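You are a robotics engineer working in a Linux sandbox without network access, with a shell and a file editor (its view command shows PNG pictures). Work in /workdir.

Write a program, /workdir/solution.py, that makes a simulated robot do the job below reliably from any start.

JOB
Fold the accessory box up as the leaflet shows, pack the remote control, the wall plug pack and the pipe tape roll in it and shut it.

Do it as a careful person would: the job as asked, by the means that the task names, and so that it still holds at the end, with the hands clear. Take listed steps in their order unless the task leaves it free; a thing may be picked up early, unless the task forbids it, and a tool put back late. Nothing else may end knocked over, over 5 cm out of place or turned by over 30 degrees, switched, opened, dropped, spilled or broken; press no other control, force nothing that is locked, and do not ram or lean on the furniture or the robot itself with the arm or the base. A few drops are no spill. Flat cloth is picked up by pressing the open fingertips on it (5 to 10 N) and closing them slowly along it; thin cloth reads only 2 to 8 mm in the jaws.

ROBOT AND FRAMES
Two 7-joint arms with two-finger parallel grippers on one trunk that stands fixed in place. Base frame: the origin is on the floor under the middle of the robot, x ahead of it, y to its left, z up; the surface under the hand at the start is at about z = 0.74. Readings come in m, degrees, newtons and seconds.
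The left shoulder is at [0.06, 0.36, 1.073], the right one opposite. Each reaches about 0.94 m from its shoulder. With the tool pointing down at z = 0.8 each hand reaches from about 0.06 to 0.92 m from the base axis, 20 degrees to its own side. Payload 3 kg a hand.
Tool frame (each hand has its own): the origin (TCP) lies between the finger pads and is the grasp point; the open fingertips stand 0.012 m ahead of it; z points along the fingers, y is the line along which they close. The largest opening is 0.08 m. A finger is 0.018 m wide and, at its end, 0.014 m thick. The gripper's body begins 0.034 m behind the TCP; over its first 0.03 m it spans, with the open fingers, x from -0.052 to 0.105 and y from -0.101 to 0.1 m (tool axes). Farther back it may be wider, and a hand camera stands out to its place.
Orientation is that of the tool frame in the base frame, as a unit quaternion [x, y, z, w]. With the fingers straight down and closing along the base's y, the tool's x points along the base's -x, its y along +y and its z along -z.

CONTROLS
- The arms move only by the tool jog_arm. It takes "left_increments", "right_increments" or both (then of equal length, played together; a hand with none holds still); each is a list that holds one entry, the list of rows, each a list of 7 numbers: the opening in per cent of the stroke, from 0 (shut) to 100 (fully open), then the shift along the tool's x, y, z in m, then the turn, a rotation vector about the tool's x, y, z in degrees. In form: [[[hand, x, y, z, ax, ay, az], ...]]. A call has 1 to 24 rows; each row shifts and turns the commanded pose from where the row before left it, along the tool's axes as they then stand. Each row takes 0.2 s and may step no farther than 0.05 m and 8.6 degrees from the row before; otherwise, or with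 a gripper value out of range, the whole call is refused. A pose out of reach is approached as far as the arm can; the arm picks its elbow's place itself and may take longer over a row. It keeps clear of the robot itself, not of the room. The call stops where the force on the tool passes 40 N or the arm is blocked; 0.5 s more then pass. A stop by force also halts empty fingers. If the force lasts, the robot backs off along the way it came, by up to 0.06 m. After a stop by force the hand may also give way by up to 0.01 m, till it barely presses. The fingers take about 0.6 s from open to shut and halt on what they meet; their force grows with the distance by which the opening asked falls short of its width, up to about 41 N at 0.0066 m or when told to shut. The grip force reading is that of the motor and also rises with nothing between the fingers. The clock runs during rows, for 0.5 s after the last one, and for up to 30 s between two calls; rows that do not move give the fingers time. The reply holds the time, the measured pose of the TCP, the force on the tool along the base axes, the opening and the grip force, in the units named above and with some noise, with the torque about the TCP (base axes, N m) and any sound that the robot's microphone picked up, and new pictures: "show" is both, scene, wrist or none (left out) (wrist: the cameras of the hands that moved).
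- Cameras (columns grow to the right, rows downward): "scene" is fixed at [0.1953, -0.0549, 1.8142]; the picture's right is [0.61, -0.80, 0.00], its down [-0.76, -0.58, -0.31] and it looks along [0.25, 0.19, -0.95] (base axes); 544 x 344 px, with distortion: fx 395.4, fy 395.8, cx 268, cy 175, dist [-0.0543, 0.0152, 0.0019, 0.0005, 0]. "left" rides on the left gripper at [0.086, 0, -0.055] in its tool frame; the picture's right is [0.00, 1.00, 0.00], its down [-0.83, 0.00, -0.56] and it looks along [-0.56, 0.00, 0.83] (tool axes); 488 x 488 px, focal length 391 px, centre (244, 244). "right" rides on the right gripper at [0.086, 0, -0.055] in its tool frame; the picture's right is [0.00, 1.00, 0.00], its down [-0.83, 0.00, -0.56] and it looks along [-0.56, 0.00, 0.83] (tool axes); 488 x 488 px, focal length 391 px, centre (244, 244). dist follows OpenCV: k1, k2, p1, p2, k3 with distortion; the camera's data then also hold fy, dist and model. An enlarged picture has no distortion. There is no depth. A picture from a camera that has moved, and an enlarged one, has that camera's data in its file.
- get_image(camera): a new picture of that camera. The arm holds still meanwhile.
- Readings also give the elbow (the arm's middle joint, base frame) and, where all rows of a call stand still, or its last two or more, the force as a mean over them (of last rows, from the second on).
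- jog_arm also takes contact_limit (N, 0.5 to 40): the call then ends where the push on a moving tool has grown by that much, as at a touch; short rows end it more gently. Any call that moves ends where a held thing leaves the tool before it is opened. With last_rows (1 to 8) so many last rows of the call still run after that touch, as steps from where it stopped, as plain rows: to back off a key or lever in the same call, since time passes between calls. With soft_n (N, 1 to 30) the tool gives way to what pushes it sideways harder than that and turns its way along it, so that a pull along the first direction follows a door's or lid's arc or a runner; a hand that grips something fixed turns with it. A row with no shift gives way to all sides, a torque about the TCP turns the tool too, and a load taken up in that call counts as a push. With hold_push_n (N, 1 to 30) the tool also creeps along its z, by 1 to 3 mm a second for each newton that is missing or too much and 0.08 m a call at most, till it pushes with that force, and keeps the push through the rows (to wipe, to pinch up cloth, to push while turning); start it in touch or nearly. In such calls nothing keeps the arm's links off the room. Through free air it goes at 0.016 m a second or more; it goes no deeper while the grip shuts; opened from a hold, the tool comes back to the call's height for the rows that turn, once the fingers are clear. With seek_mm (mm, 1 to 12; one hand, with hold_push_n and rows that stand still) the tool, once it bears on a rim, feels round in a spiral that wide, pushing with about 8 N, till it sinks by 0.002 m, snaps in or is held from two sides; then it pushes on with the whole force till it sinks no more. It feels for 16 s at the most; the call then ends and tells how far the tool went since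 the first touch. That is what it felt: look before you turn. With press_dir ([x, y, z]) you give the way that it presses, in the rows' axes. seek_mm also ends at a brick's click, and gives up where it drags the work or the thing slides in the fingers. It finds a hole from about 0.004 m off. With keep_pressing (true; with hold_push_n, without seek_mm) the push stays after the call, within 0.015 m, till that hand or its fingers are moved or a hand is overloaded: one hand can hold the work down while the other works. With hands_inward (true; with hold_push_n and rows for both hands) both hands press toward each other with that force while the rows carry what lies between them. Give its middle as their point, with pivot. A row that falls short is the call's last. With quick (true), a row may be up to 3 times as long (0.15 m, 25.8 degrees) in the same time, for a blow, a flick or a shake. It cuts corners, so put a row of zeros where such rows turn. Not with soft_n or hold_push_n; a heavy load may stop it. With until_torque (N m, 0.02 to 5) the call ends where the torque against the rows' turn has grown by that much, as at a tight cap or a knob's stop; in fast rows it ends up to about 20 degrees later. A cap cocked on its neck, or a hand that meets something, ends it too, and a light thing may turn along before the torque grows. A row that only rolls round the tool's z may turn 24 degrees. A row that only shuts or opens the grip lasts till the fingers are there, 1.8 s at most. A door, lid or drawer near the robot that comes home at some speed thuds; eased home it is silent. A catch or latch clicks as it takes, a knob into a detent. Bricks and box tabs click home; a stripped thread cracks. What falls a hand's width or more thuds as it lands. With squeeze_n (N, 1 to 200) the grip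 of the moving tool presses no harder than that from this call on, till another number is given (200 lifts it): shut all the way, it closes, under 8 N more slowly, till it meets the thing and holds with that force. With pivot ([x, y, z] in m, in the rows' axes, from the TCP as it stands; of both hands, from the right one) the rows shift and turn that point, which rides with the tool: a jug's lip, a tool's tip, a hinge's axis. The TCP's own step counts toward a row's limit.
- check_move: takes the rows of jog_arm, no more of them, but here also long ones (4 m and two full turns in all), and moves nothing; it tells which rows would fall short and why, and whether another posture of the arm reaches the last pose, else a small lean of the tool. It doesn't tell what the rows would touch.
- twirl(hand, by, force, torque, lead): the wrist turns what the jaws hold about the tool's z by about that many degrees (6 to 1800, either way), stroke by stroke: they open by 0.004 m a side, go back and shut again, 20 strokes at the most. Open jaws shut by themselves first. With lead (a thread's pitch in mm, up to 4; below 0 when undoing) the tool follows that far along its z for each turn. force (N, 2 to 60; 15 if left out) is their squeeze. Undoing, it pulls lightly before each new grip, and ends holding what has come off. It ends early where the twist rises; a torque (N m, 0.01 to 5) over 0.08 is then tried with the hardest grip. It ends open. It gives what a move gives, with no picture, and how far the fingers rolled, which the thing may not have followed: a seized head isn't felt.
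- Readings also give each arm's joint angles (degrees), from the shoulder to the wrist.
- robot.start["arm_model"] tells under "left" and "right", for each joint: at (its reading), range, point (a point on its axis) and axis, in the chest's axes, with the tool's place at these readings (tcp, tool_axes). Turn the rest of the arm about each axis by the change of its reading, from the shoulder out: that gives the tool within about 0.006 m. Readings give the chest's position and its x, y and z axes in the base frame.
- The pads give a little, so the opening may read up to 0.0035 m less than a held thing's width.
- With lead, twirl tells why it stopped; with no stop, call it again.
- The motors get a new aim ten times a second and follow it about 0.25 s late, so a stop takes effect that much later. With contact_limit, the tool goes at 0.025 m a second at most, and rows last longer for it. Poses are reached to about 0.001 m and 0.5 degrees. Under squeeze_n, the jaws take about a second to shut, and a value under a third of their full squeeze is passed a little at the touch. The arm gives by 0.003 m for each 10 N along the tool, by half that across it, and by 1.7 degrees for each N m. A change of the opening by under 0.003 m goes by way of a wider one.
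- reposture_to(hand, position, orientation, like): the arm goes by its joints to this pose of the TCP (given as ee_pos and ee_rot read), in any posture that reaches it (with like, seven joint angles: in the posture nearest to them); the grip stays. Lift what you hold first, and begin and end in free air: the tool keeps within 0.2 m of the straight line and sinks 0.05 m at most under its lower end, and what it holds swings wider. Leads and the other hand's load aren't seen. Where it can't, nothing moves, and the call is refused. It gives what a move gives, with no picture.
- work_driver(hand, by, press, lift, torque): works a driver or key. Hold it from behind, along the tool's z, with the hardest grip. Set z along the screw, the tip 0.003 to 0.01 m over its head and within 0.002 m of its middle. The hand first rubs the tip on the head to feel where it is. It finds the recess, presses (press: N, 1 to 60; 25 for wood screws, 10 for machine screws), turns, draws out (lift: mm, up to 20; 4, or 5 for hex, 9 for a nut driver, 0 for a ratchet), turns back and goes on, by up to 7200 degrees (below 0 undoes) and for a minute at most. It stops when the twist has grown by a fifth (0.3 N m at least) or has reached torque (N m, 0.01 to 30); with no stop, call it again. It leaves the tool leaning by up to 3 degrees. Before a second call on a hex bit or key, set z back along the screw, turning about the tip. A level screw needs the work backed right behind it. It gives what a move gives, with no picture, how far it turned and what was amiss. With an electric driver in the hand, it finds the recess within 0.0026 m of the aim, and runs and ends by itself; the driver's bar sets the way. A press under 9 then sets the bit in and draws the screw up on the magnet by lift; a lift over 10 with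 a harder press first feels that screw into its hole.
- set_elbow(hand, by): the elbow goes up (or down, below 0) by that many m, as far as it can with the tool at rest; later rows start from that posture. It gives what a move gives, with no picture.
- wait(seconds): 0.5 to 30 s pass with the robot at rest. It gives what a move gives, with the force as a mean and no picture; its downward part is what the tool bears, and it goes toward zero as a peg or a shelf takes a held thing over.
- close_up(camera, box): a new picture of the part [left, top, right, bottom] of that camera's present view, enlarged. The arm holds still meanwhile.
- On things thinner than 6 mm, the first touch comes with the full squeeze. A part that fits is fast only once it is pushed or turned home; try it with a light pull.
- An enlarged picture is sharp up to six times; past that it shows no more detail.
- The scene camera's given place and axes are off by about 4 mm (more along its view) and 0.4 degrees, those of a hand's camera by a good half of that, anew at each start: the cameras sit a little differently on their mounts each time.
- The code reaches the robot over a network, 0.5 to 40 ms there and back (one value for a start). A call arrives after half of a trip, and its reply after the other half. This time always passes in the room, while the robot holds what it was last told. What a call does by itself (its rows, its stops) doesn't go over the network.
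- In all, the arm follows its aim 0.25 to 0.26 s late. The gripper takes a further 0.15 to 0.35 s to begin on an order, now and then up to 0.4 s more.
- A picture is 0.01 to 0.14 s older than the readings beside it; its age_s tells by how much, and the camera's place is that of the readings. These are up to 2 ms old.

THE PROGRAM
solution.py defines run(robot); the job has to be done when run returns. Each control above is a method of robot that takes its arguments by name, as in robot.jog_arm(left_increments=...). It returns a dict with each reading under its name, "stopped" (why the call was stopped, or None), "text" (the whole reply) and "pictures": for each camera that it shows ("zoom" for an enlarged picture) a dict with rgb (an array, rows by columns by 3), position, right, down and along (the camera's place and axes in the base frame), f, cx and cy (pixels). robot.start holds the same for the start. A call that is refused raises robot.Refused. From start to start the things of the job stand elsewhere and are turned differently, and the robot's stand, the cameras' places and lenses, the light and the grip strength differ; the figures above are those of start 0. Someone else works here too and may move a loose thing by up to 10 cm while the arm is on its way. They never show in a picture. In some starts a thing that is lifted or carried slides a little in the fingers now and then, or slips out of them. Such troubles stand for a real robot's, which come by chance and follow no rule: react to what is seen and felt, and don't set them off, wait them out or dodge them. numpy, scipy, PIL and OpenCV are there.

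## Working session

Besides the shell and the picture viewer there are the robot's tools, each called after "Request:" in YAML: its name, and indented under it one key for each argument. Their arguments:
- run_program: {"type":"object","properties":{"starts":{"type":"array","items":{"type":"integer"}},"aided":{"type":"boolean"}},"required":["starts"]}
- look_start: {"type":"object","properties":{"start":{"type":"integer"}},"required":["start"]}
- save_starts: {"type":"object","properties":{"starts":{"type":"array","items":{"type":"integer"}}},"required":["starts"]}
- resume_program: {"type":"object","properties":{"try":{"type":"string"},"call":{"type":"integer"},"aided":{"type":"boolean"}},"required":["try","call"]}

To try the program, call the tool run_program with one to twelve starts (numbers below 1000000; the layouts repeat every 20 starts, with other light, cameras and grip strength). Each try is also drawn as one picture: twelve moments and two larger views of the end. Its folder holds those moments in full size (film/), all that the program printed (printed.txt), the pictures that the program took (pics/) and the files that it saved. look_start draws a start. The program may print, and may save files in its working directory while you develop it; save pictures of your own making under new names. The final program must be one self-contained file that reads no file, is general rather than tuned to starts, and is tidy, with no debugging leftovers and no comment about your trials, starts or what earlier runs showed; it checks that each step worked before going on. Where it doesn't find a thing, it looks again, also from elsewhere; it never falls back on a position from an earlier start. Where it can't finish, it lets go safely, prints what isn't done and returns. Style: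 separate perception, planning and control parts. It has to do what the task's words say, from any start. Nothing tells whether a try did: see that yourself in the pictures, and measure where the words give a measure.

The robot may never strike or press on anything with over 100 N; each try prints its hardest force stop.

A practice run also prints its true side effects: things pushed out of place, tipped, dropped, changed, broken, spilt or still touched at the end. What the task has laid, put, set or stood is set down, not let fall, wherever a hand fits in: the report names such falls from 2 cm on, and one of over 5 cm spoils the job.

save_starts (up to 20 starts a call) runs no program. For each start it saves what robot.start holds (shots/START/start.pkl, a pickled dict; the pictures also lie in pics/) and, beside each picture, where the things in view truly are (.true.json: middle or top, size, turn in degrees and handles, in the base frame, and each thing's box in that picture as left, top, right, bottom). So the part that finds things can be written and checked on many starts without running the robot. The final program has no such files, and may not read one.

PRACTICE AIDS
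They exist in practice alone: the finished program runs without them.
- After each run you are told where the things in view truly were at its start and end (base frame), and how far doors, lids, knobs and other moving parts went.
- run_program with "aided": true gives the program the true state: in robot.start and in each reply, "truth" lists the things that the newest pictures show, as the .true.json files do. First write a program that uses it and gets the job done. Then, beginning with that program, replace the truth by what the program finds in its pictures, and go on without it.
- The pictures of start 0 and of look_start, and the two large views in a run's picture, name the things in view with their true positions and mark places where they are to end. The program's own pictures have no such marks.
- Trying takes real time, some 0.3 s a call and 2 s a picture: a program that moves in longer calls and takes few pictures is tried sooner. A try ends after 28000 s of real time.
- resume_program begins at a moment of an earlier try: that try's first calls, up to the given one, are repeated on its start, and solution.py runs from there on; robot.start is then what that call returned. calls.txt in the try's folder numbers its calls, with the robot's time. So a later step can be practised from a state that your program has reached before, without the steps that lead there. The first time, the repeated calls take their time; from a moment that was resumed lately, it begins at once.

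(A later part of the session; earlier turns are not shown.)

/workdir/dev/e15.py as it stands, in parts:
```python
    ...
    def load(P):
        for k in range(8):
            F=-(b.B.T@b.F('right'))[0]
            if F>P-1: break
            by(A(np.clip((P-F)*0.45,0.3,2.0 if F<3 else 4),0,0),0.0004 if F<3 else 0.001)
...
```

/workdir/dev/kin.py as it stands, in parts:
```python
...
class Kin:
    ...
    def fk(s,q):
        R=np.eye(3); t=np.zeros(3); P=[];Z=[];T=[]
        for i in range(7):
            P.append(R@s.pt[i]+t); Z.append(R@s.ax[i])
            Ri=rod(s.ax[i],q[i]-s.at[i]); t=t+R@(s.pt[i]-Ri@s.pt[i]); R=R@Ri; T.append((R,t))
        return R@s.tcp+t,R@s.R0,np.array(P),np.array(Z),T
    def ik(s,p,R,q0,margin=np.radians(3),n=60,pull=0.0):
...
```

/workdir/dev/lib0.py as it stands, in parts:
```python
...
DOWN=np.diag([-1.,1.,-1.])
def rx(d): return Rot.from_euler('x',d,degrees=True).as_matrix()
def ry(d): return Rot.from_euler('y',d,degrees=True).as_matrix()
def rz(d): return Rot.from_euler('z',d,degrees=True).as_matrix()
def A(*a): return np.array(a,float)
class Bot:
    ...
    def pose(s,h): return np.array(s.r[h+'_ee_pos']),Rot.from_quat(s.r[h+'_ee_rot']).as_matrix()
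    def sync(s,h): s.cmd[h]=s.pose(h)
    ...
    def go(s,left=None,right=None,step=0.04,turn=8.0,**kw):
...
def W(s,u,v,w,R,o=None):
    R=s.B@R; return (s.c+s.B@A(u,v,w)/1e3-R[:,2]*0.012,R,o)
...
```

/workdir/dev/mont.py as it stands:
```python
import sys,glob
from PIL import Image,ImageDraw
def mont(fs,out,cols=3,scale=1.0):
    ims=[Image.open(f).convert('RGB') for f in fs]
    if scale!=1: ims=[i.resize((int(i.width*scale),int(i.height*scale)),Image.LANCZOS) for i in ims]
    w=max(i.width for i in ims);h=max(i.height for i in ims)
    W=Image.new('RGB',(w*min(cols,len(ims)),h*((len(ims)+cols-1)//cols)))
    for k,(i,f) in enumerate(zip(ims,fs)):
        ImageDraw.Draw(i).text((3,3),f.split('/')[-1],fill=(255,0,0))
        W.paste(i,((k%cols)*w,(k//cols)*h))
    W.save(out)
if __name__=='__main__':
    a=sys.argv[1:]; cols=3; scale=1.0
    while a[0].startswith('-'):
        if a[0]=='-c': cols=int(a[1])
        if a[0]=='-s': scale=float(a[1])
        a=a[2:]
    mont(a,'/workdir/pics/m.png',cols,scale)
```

```bash
cd /workdir; ls runs/024_start1/film; python3 dev/mont.py -c 2 -s 1.3 $(ls runs/024_start1/film/*.png | sed -n '1p;12p') runs/002_start1/pics/003_scene.png shots/12/pics/000_scene.png; grep -n "right t" runs/024_start1/printed.txt | tail -3; grep -h "would fall short" -r runs/*/printed.txt | cut -c1-400 | head -5
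```

```text
00_0s.png
01_6s.png
02_12s.png
03_17s.png
04_23s.png
05_31s.png
06_36s.png
07_42s.png
08_47s.png
09_53s.png
10_66s.png
11_66s.png
0.56 right hand would fall short: row 2, 3, 4, 5 (row 2: the arm would meet the other arm; short by 0.007 m and 0.0 degrees; no clear posture reaches the last pose from here; it does with the tool turned by [30.0, 1.0, 0.0] degrees about the base axes)
dict_keys(['stopped', 'text', 'right hand would fall short', 'truth', 'pictures'])
0.99 right hand would fall short: row 3, 4, 5, 6, 7 (row 3: the arm would meet the other arm; short by 0.004 m and 0.0 degrees; no clear posture reaches the last pose from here; it does with the tool turned by [1.0, -30.0, 0.0] degrees about the base axes)
0.67 right hand would fall short: row 6, 7 (row 6: the arm would meet the other arm; short by 0.019 m and 0.0 degrees; no clear posture reaches the last pose from here; it does with the tool turned by [22.0, -20.0, 0.0] degrees about the base axes)
0.68 right hand would fall short: row 6, 7 (row 6: the arm would meet the other arm; short by 0.006 m and 0.0 degrees; no clear posture reaches the last pose from here; it does with the tool turned by [15.0, 1.0, 0.0] degrees about the base axes)
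```

View /workdir/pics/m.png

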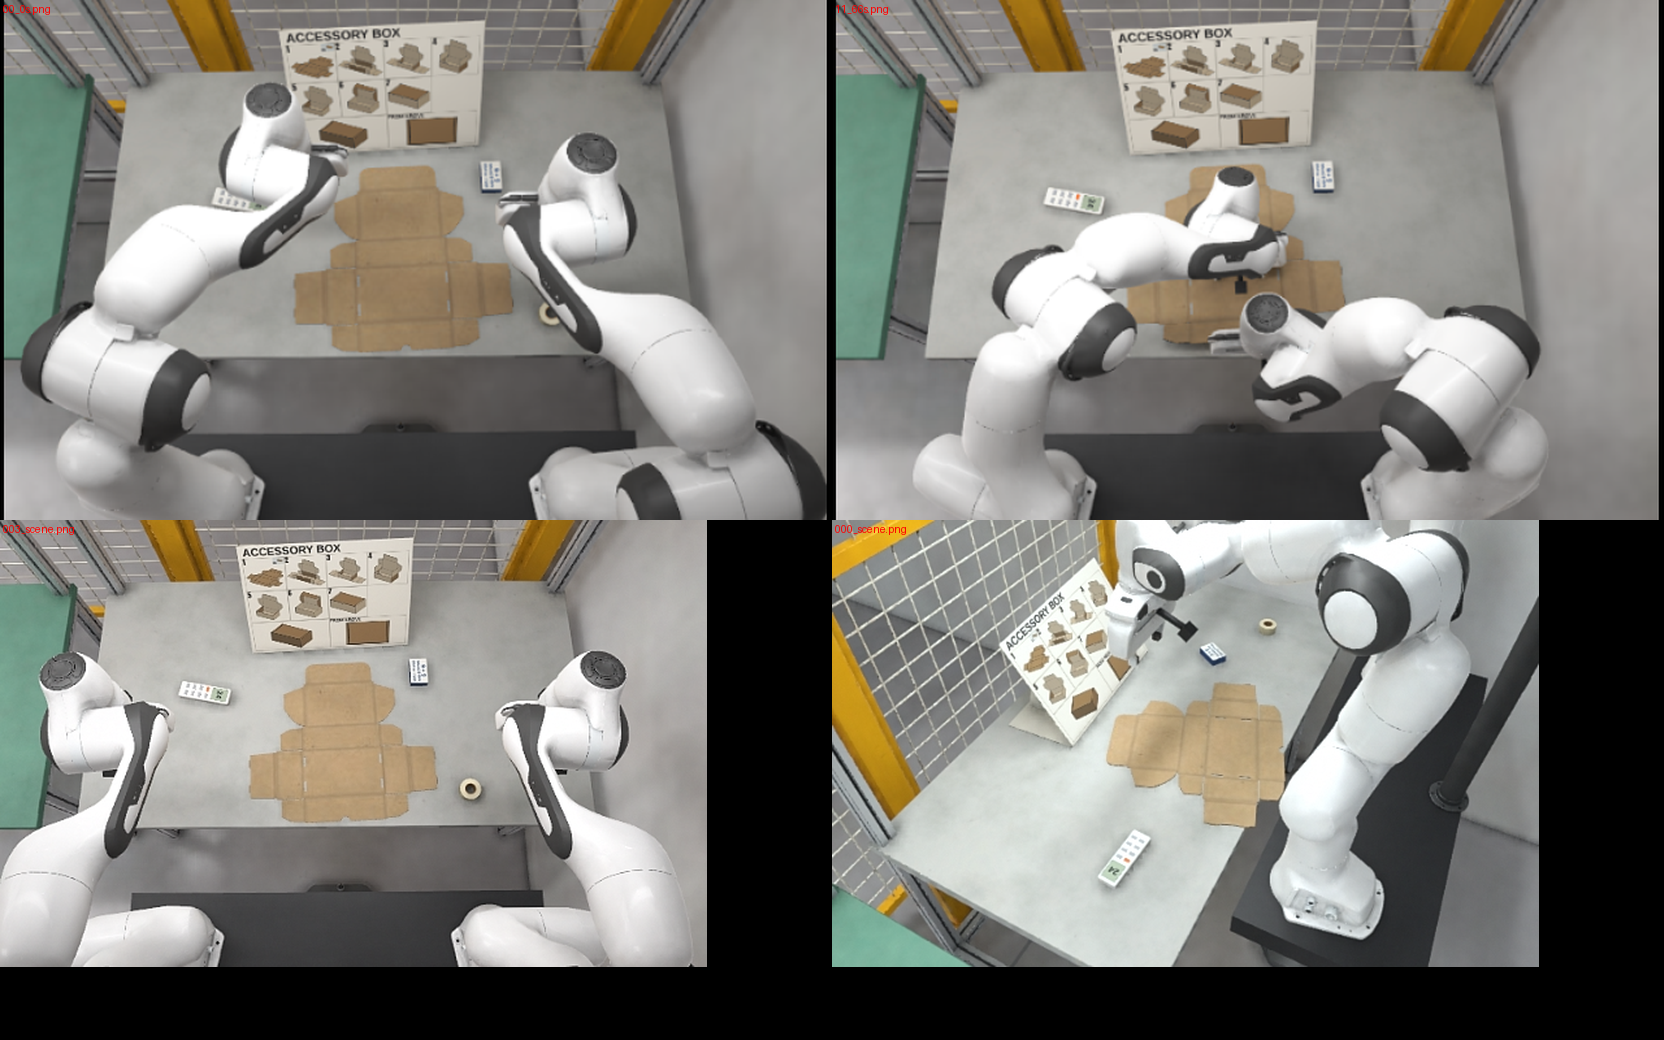

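```bash
mkdir -p /workdir/dev && cd /workdir/dev && cat > arms.py <<'EOF'
import numpy as np
from kin import Kin,rod
from scipy.spatial.transform import Rotation as Rot
# capsules in the zero posture of the right arm: (joint index, a, b, r)
CAPS=[(0,(0.06,-.36,.80),(0.06,-.36,1.02),.065),(1,(0.06,-.42,1.073),(0.06,-.30,1.073),.065),(2,(0.06,-.36,1.15),(0.075,-.36,1.32),.06),
 (3,(0.142,-.42,1.389),(0.142,-.30,1.389),.06),(4,(0.07,-.36,1.46),(0.06,-.36,1.56),.06),(4,(0.06,-.29,1.57),(0.06,-.27,1.74),.036),
 (4,(0.06,-.30,1.773),(0.06,-.275,1.773),.05),(5,(0.06,-.37,1.773),(0.06,-.32,1.773),.05),(5,(0.05,-.36,1.773),(-.028,-.36,1.76),.047),
 (6,(-.028,-.36,1.735),(-.028,-.36,1.86),.046),(6,(-.028,-.435,1.912),(-.028,-.285,1.912),.032)]
CN=['l1','l2','l3','elbow','l5a','l5b','bulge','l6','l6b','l7','hand']
class Arm(Kin):
    def __init__(s,hand):
        super().__init__(hand); T0=s.fk(np.zeros(7))[4]; m=np.array([1,1 if hand=='right' else -1,1]); s.caps=[]
        for j,a,b,r in CAPS:
            R,t=T0[j]; s.caps.append((j,R.T@(m*a-t),R.T@(m*b-t),r))
    def capsules(s,q):
        T=s.fk(q)[4]; return [(T[j][0]@a+T[j][1],T[j][0]@b+T[j][1],r) for j,a,b,r in s.caps]
def segd(p1,q1,p2,q2):
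    d1=q1-p1;d2=q2-p2;r=p1-p2;a=d1@d1;e=d2@d2;f=d2@r;c=d1@r;b=d1@d2;den=a*e-b*b
    s=min(1,max(0,(b*f-c*e)/den)) if den>1e-12 else 0; t=(b*s+f)/e
    if t<0:t=0;s=min(1,max(0,-c/a))
    elif t>1:t=1;s=min(1,max(0,(b-c)/a))
    d=p1+d1*s-p2-d2*t; return (d@d)**.5
def gap(CL,CR):
    return min((segd(a,b,c,d)-r-r2,CN[i],CN[j]) for i,(a,b,r) in enumerate(CL) if i>2 for j,(c,d,r2) in enumerate(CR) if j>2)
def slide(k,q,p,R,n=20):
    p0,R0=k.fk(q)[:2]; rv=Rot.from_matrix(R@R0.T).as_rotvec()
    for i in range(1,n+1): q,ok=k.ik(p0+(p-p0)*i/n,Rot.from_rotvec(rv*i/n).as_matrix()@R0,q)
    return q,ok
if __name__=='__main__':
    import pickle
    from lib0 import *
    S=pickle.load(open('/workdir/shots/1/start.pkl','rb')); L,Rr=Arm('left'),Arm('right')
    class B: c=A(0.458,-0.0152,0.74); B=rz(2.55)
    def Wp(u,v,w,R): return W(B,u,v,w,R)[:2]
    for RL,pts in ((DOWN,[(-95,-45,3,DOWN),(-73,-70,3,DOWN),(-30,-100,3,DOWN),(-16,-130,3,DOWN),(-45,-45,3,ry(-20)@DOWN)]),(ry(25)@DOWN,[(-100,-45,35,DOWN)])):
        ql,_=slide(L,np.radians(S['left_joint angles']),*Wp(35,-10,3,RL)); print(np.degrees(ql).round(1))
        for u,v,w,R in pts:
            q,_=slide(Rr,np.radians(S['right_joint angles']),*Wp(-138,-45,100,DOWN)); q,_=slide(Rr,q,*Wp(u,v,w,R))
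            print(u,v,np.degrees(q).round(1),gap(L.capsules(ql),Rr.capsules(q)))
EOF
python3 arms.py; grep -h " q " ../runs/02[0-4]*/printed.txt | tail -3 | cut -c1-300; cat e16.py | head -20
```

```text
[ 33.6  37.2   7.1 118.3 -10.2  25.1  51.1]
-95 -45 [ 28.   24.2  10.6 147.4 -26.5   9.8  61.4] (np.float64(-0.045046524898103006), 'bulge', 'l7')
-73 -70 [ 24.1  24.2  10.3 147.3 -25.6   9.8  56.1] (np.float64(-0.01961669143257337), 'bulge', 'l7')
-30 -100 [ 18.   25.6  10.6 144.  -23.3  11.6  48. ] (np.float64(0.0010228196071323664), 'hand', 'hand')
-16 -130 [ 14.4  25.4  10.1 144.5 -22.5  11.3  43.1] (np.float64(-0.012957575172483096), 'hand', 'hand')
-45 -45 [ 80.1  37.9 -44.8 139.5 -71.8 -12.8 116. ] (np.float64(-0.034282665739014076), 'bulge', 'l7')
[ 24.1  45.4  14.3 101.    6.3  54.5  34. ]
-100 -45 [ 23.8  17.9  16.3 150.1 -21.5  13.6  57.8] (np.float64(0.021836013561681786), 'l5b', 'l7')
def run(robot):
    t0=time.time()
    b=Bot(robot); b.c=A(0.458,-0.0152,0.74); b.B=rz(2.55); W=b.W
    print(b.r['text'][:300]); print(b.r['right_joint angles'],b.r['left_joint angles'],b.r['right_elbow'],b.r['left_elbow'])
    p,R=b.pose('right')
    def chk(pts):
        rows=[];p0,R0=p,R
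        for q,Rq,_ in pts:
            rows.append([0.,*map(float,R0.T@(q-p0)),*map(float,np.degrees(Rot.from_matrix(R0.T@Rq).as_rotvec()))]); p0,R0=q,Rq
        t=time.time(); r=robot.check_move(right_increments=[rows]); print(round(time.time()-t,2),r['text'][:700]); return r
    r=chk([W(u,-45,45,DOWN) for u in (-100,-90,-80,-70,-60)]); print(r.keys())
    for v in (-70,-100,-130): chk([W(-110,v,45,DOWN)]+[W(u,v,45,DOWN) for u in (-90,-70,-50,-30,-10,10)])
    chk([W(-110,-45,45,ry(-20)@DOWN)]+[W(u,-45,45,ry(-20)@DOWN) for u in (-90,-70,-50,-30,-10,10)])
    b.go(right=W(-70,-45,45,DOWN),show='both'); print(b.r['text'][:400])
```

```bash
cd /workdir; cat > dev/e17.py <<'EOF'
def run(robot):
    b=Bot(robot); b.c=A(0.458,-0.0152,0.80); b.B=np.eye(3); W=b.W
    data=[]
    def probe(start,end,R):
        b.go(right=W(*start,R),step=0.05,turn=8.5)
        b.go(right=W(*end,R),step=0.015)
        e=np.linalg.norm(b.pose('right')[0]-b.cmd['right'][0])
        print(start,end,np.round(b.tip('right')),np.round(b.tip('left')),round(e,3),b.r['stopped'],b.r['left_joint angles'],b.r['right_joint angles'])
        if e>0.005 and not b.r['stopped']: data.append((b.r['left_joint angles'],b.r['right_joint angles']))
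        b.sync('right'); b.sync('left'); b.go(right=W(*start,R),step=0.05)
    b.go(left=W(35,-10,0,DOWN,0),right=W(-160,-150,60,DOWN,0),step=0.05)
    probe((-160,-45,0),(-40,-45,0),DOWN)
    probe((-160,-100,40),(-10,-100,40),DOWN)
    probe((0,-260,90),(0,-100,90),DOWN)
    probe((130,-240,0),(130,-60,0),DOWN)
    b.go(right=W(0,-300,60,DOWN),step=0.05)
    b.go(left=W(40,40,0,rx(-25)@DOWN),step=0.05)
    probe((-170,-60,30),(-10,-30,30),DOWN)
    b.go(right=W(0,-300,60,DOWN),step=0.05)
    b.go(left=W(-60,40,40,rz(-90)@DOWN),step=0.05)
    probe((0,-260,40),(0,-60,40),rz(90)@DOWN)
    probe((-60,-240,40),(-60,-40,40),rz(90)@DOWN)
    probe((60,-220,80),(60,0,80),rz(90)@DOWN)
    pickle.dump(data,open('guard.pkl','wb'))
EOF
cat dev/lib0.py dev/e17.py > solution.py
```

```text
(no output)
```

Request:
run_program:
  starts: [1]

```text
start 1: the program ran to its end; ended at 54 s after 29 calls; force stops 1, the hardest at 49 N; side effects: none; picture: runs/025_start1/film.png
truly, at the start (base frame, m): accessory box middle [0.458, -0.015, 0.741], turned -87.0 degrees; remote control middle [0.672, 0.346, 0.749], turned 169.0 degrees; accessory box inside top [0.462, -0.015, 0.743], turned -87.0 degrees; wall plug pack middle [0.729, -0.217, 0.751], turned 1.0 degrees; pipe tape roll middle [0.408, -0.331, 0.752], turned 105.0 degrees; accessory box left lid wing middle [0.638, 0.108, 0.741], turned to 0.0 degrees (shut 90.0, open 0.0); accessory box left back ear middle [0.544, 0.116, 0.741], turned to 0.0 degrees (shut 90.0, open 0.0); accessory box left inner wall middle [0.449, 0.189, 0.741], turned to 0.0 degrees (shut 90.0, open 0.0); accessory box left wall top middle [0.451, 0.155, 0.741], turned to 0.0 degrees (shut 90.0, open 0.0); accessory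 box left outer wall middle [0.452, 0.12, 0.741], turned to 0.0 degrees (shut 90.0, open 0.0); accessory box right inner wall middle [0.467, -0.219, 0.741], turned to 0.0 degrees (shut 90.0, open 0.0); accessory box lid middle [0.643, -0.007, 0.741], turned to -0.0 degrees (shut 90.0, open 0.0); accessory box right wall top middle [0.466, -0.185, 0.741], turned to 0.0 degrees (shut 90.0, open 0.0); accessory box back wall middle [0.551, -0.011, 0.741], turned to -0.0 degrees (shut 90.0, open 0.0); accessory box tuck flap middle [0.73, -0.003, 0.741], turned to -0.0 degrees (shut 90.0, open 0.0); accessory box right outer wall middle [0.464, -0.15, 0.741], turned to 0.0 degrees (shut 90.0, open 0.0)
truly, at the end (base frame, m): accessory box middle [0.458, -0.015, 0.741], turned -87.0 degrees; remote control middle [0.672, 0.346, 0.749], turned 169.0 degrees; accessory box inside top [0.462, -0.015, 0.743], turned -87.0 degrees; wall plug pack middle [0.729, -0.217, 0.751], turned 1.0 degrees; pipe tape roll middle [0.408, -0.331, 0.752], turned 105.0 degrees; accessory box front wall middle [0.366, -0.019, 0.741], turned to 0.0 degrees (shut 90.0, open 0.0); accessory box left front ear middle [0.361, 0.108, 0.741], turned to -0.0 degrees (shut 90.0, open 0.0); accessory box left outer wall middle [0.452, 0.12, 0.741], turned to 0.0 degrees (shut 90.0, open 0.0); accessory box right inner wall middle [0.467, -0.219, 0.741], turned to 0.0 degrees (shut 90.0, open 0.0); accessory box right wall top middle [0.466, -0.185, 0.741], turned to 0.0 degrees (shut 90.0, open 0.0); accessory box right outer wall middle [0.464, -0.15, 0.741], turned to 0.0 degrees (shut 90.0, open 0.0); accessory box right back ear middle [0.556, -0.138, 0.741], turned to 0.0 degrees (shut 90.0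, open 0.0); accessory box right front ear middle [0.372, -0.146, 0.741], turned to -0.0 degrees (shut 90.0, open 0.0); accessory box back wall middle [0.551, -0.011, 0.741], turned to -0.0 degrees (shut 90.0, open 0.0); accessory box left inner wall middle [0.449, 0.189, 0.741], turned to 0.0 degrees (shut 90.0, open 0.0); accessory box left back ear middle [0.544, 0.116, 0.741], turned to 0.0 degrees (shut 90.0, open 0.0)
truly, parts that move: accessory box left lid wing turns from 90 (shut) to 0 (open) degrees: 0 at the start, 0 to 0 on the way, 0 at the end; accessory box left back ear turns from 90 (shut) to 0 (open) degrees: 0 at the start, 0 to 0 on the way, 0 at the end; accessory box left inner wall turns from 90 (shut) to 0 (open) degrees: 0 at the start, 0 to 0 on the way, 0 at the end; accessory box left wall top turns from 90 (shut) to 0 (open) degrees: 0 at the start, 0 to 0 on the way, 0 at the end; accessory box left outer wall turns from 90 (shut) to 0 (open) degrees: 0 at the start, 0 to 0 on the way, 0 at the end; accessory box right inner wall turns from 90 (shut) to 0 (open) degrees: 0 at the start, 0 to 0 on the way, 0 at the end; accessory box lid turns from 90 (shut) to 0 (open) degrees: -0 at the start, -0 to -0 on the way, -0 at the end; accessory box right wall top turns from 90 (shut) to 0 (open) degrees: 0 at the start, 0 to 0 on the way, 0 at the end
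(-160, -45, 0) (-40, -45, 0) [-159.  -56.    5.] [35. -9. -1.] 0.12 None [31.1, 29.9, 10.0, 120.2, -9.7, 30.8, 48.0] [19.0, 7.4, 28.0, 159.7, -14.5, 14.3, 61.0]
(-160, -100, 40) (-10, -100, 40) [-117. -111.   45.] [36. -9. -1.] 0.108 None [31.1, 29.9, 10.0, 120.2, -9.7, 30.8, 48.0] [11.0, -3.8, 30.2, 162.4, 5.1, 21.1, 36.4]
(0, -260, 90) (0, -100, 90) [   0. -151.   90.] [35. -9. -1.] 0.052 None [31.1, 29.9, 10.0, 120.2, -9.7, 30.9, 48.0] [5.8, -0.5, 20.1, 148.4, 0.8, 31.9, 25.2]
STOP stopped in row 12 (left hand): the force on the tool passed its limit at 49 N (the reading
(130, -240, 0) (130, -60, 0) [132. -91.  -2.] [39.  8. -6.] 0.0 stopped in row 12 (left hand): the force on the tool passed its limit at 49 N (the readings are from after the stop) (hand on the other arm); the commanded pose is now the measured one [27.5, 29.2, 11.5, 123.6, -7.0, 25.9, 44.7] [-34.7, 58.5, 62.7, 114.2, -65.4, 52.8, 58.2]
(-170, -60, 30) (-10, -30, 30) [-15. -29.  30.] [49. 44.  2.] 0.005 None [-8.7, 33.3, 40.6, 133.4, 13.1, 9.8, 14.0] [-30.3, 39.5, 65.8, 134.4, -59.1, 42.4, 79.0]
(0, -260, 40) (0, -60, 40) [  7. -61.  41.] [-70.  36.  36.] 0.007 None [2.8, 15.7, 40.4, 142.1, -25.7, 28.0, -26.5] [-41.7, 56.0, 76.9, 131.2, -68.8, 61.3, -9.0]
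STOP stopped in row 4 (right hand): the arm was blocked (forearm on something outside); the com
STOP stopped in row 2 (right hand): the arm was blocked; the commanded pose is now the measured
(-60, -240, 40) (-60, -40, 40) [-55. -62.  39.] [-71.  41.  35.] 0.023 None [1.8, 15.2, 40.6, 143.5, -25.1, 25.8, -27.3] [-46.9, 53.6, 79.9, 142.0, -71.8, 55.5, -3.5]
(60, -220, 80) (60, 0, 80) [ 59. -10.  81.] [-71.  38.  35.] 0.01 None [1.9, 15.5, 40.6, 143.3, -24.9, 25.3, -26.9] [-33.6, 56.5, 77.1, 119.0, -64.2, 64.1, -16.6]
```

```bash
cd /workdir/dev; cat > /tmp/g.py <<'EOF'
import sys; sys.path.insert(0,'/workdir/dev')
from arms import *
L,R=Arm('left'),Arm('right')
D=[([31.1, 29.9, 10.0, 120.2, -9.7, 30.8, 48.0],[19.0, 7.4, 28.0, 159.7, -14.5, 14.3, 61.0]),
([31.1, 29.9, 10.0, 120.2, -9.7, 30.8, 48.0],[11.0, -3.8, 30.2, 162.4, 5.1, 21.1, 36.4]),
([31.1, 29.9, 10.0, 120.2, -9.7, 30.9, 48.0],[5.8, -0.5, 20.1, 148.4, 0.8, 31.9, 25.2]),
([27.5, 29.2, 11.5, 123.6, -7.0, 25.9, 44.7],[-34.7, 58.5, 62.7, 114.2, -65.4, 52.8, 58.2]),
([-8.7, 33.3, 40.6, 133.4, 13.1, 9.8, 14.0],[-30.3, 39.5, 65.8, 134.4, -59.1, 42.4, 79.0]),
([2.8, 15.7, 40.4, 142.1, -25.7, 28.0, -26.5],[-41.7, 56.0, 76.9, 131.2, -68.8, 61.3, -9.0]),
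([1.8, 15.2, 40.6, 143.5, -25.1, 25.8, -27.3],[-46.9, 53.6, 79.9, 142.0, -71.8, 55.5, -3.5]),
([1.9, 15.5, 40.6, 143.3, -24.9, 25.3, -26.9],[-33.6, 56.5, 77.1, 119.0, -64.2, 64.1, -16.6])]
for a,b in D:
    a=np.radians(a);b=np.radians(b); CL,CR=L.capsules(a),R.capsules(b)
    g=sorted((round(float(segd(p,q,c,d)-r-r2),3),CN[i],CN[j]) for i,(p,q,r) in enumerate(CL) if i>2 for j,(c,d,r2) in enumerate(CR) if j>2)[:3]
    print(g,R.fk(b)[2][3].round(2),R.fk(b)[2][4].round(2))
EOF
python3 /tmp/g.py; cd ..; python3 dev/mont.py -c 3 -s 0.8 $(ls runs/025_start1/film/*.png | sed -n '2p;4p;6p;8p;10p;11p')
```

```text
[(-0.005, 'bulge', 'l7'), (-0.004, 'bulge', 'l6b'), (0.004, 'l5b', 'l6b')] [ 0.15 -0.29  1.38] [ 0.26 -0.15  1.02]
[(0.018, 'bulge', 'l7'), (0.022, 'bulge', 'hand'), (0.031, 'bulge', 'l6b')] [ 0.1  -0.31  1.39] [ 0.27 -0.18  1.06]
[(-0.001, 'l7', 'hand'), (0.019, 'l6b', 'hand'), (0.035, 'hand', 'hand')] [ 0.13 -0.32  1.39] [ 0.38 -0.21  1.11]
[(0.023, 'hand', 'hand'), (0.026, 'l7', 'hand'), (0.034, 'hand', 'l7')] [ 0.34 -0.46  1.21] [ 0.55 -0.2   1.01]
[(0.006, 'hand', 'hand'), (0.011, 'l7', 'hand'), (0.021, 'bulge', 'l7')] [ 0.29 -0.41  1.3 ] [ 0.42 -0.13  1.05]
[(0.023, 'l7', 'hand'), (0.027, 'hand', 'hand'), (0.028, 'hand', 'l7')] [ 0.32 -0.48  1.23] [ 0.45 -0.16  1.06]
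[(0.016, 'l6b', 'l6b'), (0.016, 'l7', 'l7'), (0.017, 'l6b', 'l7')] [ 0.3  -0.5   1.25] [ 0.4  -0.17  1.06]
[(0.0, 'l7', 'hand'), (0.003, 'hand', 'hand'), (0.025, 'l7', 'bulge')] [ 0.33 -0.44  1.23] [ 0.49 -0.11  1.1 ]
```

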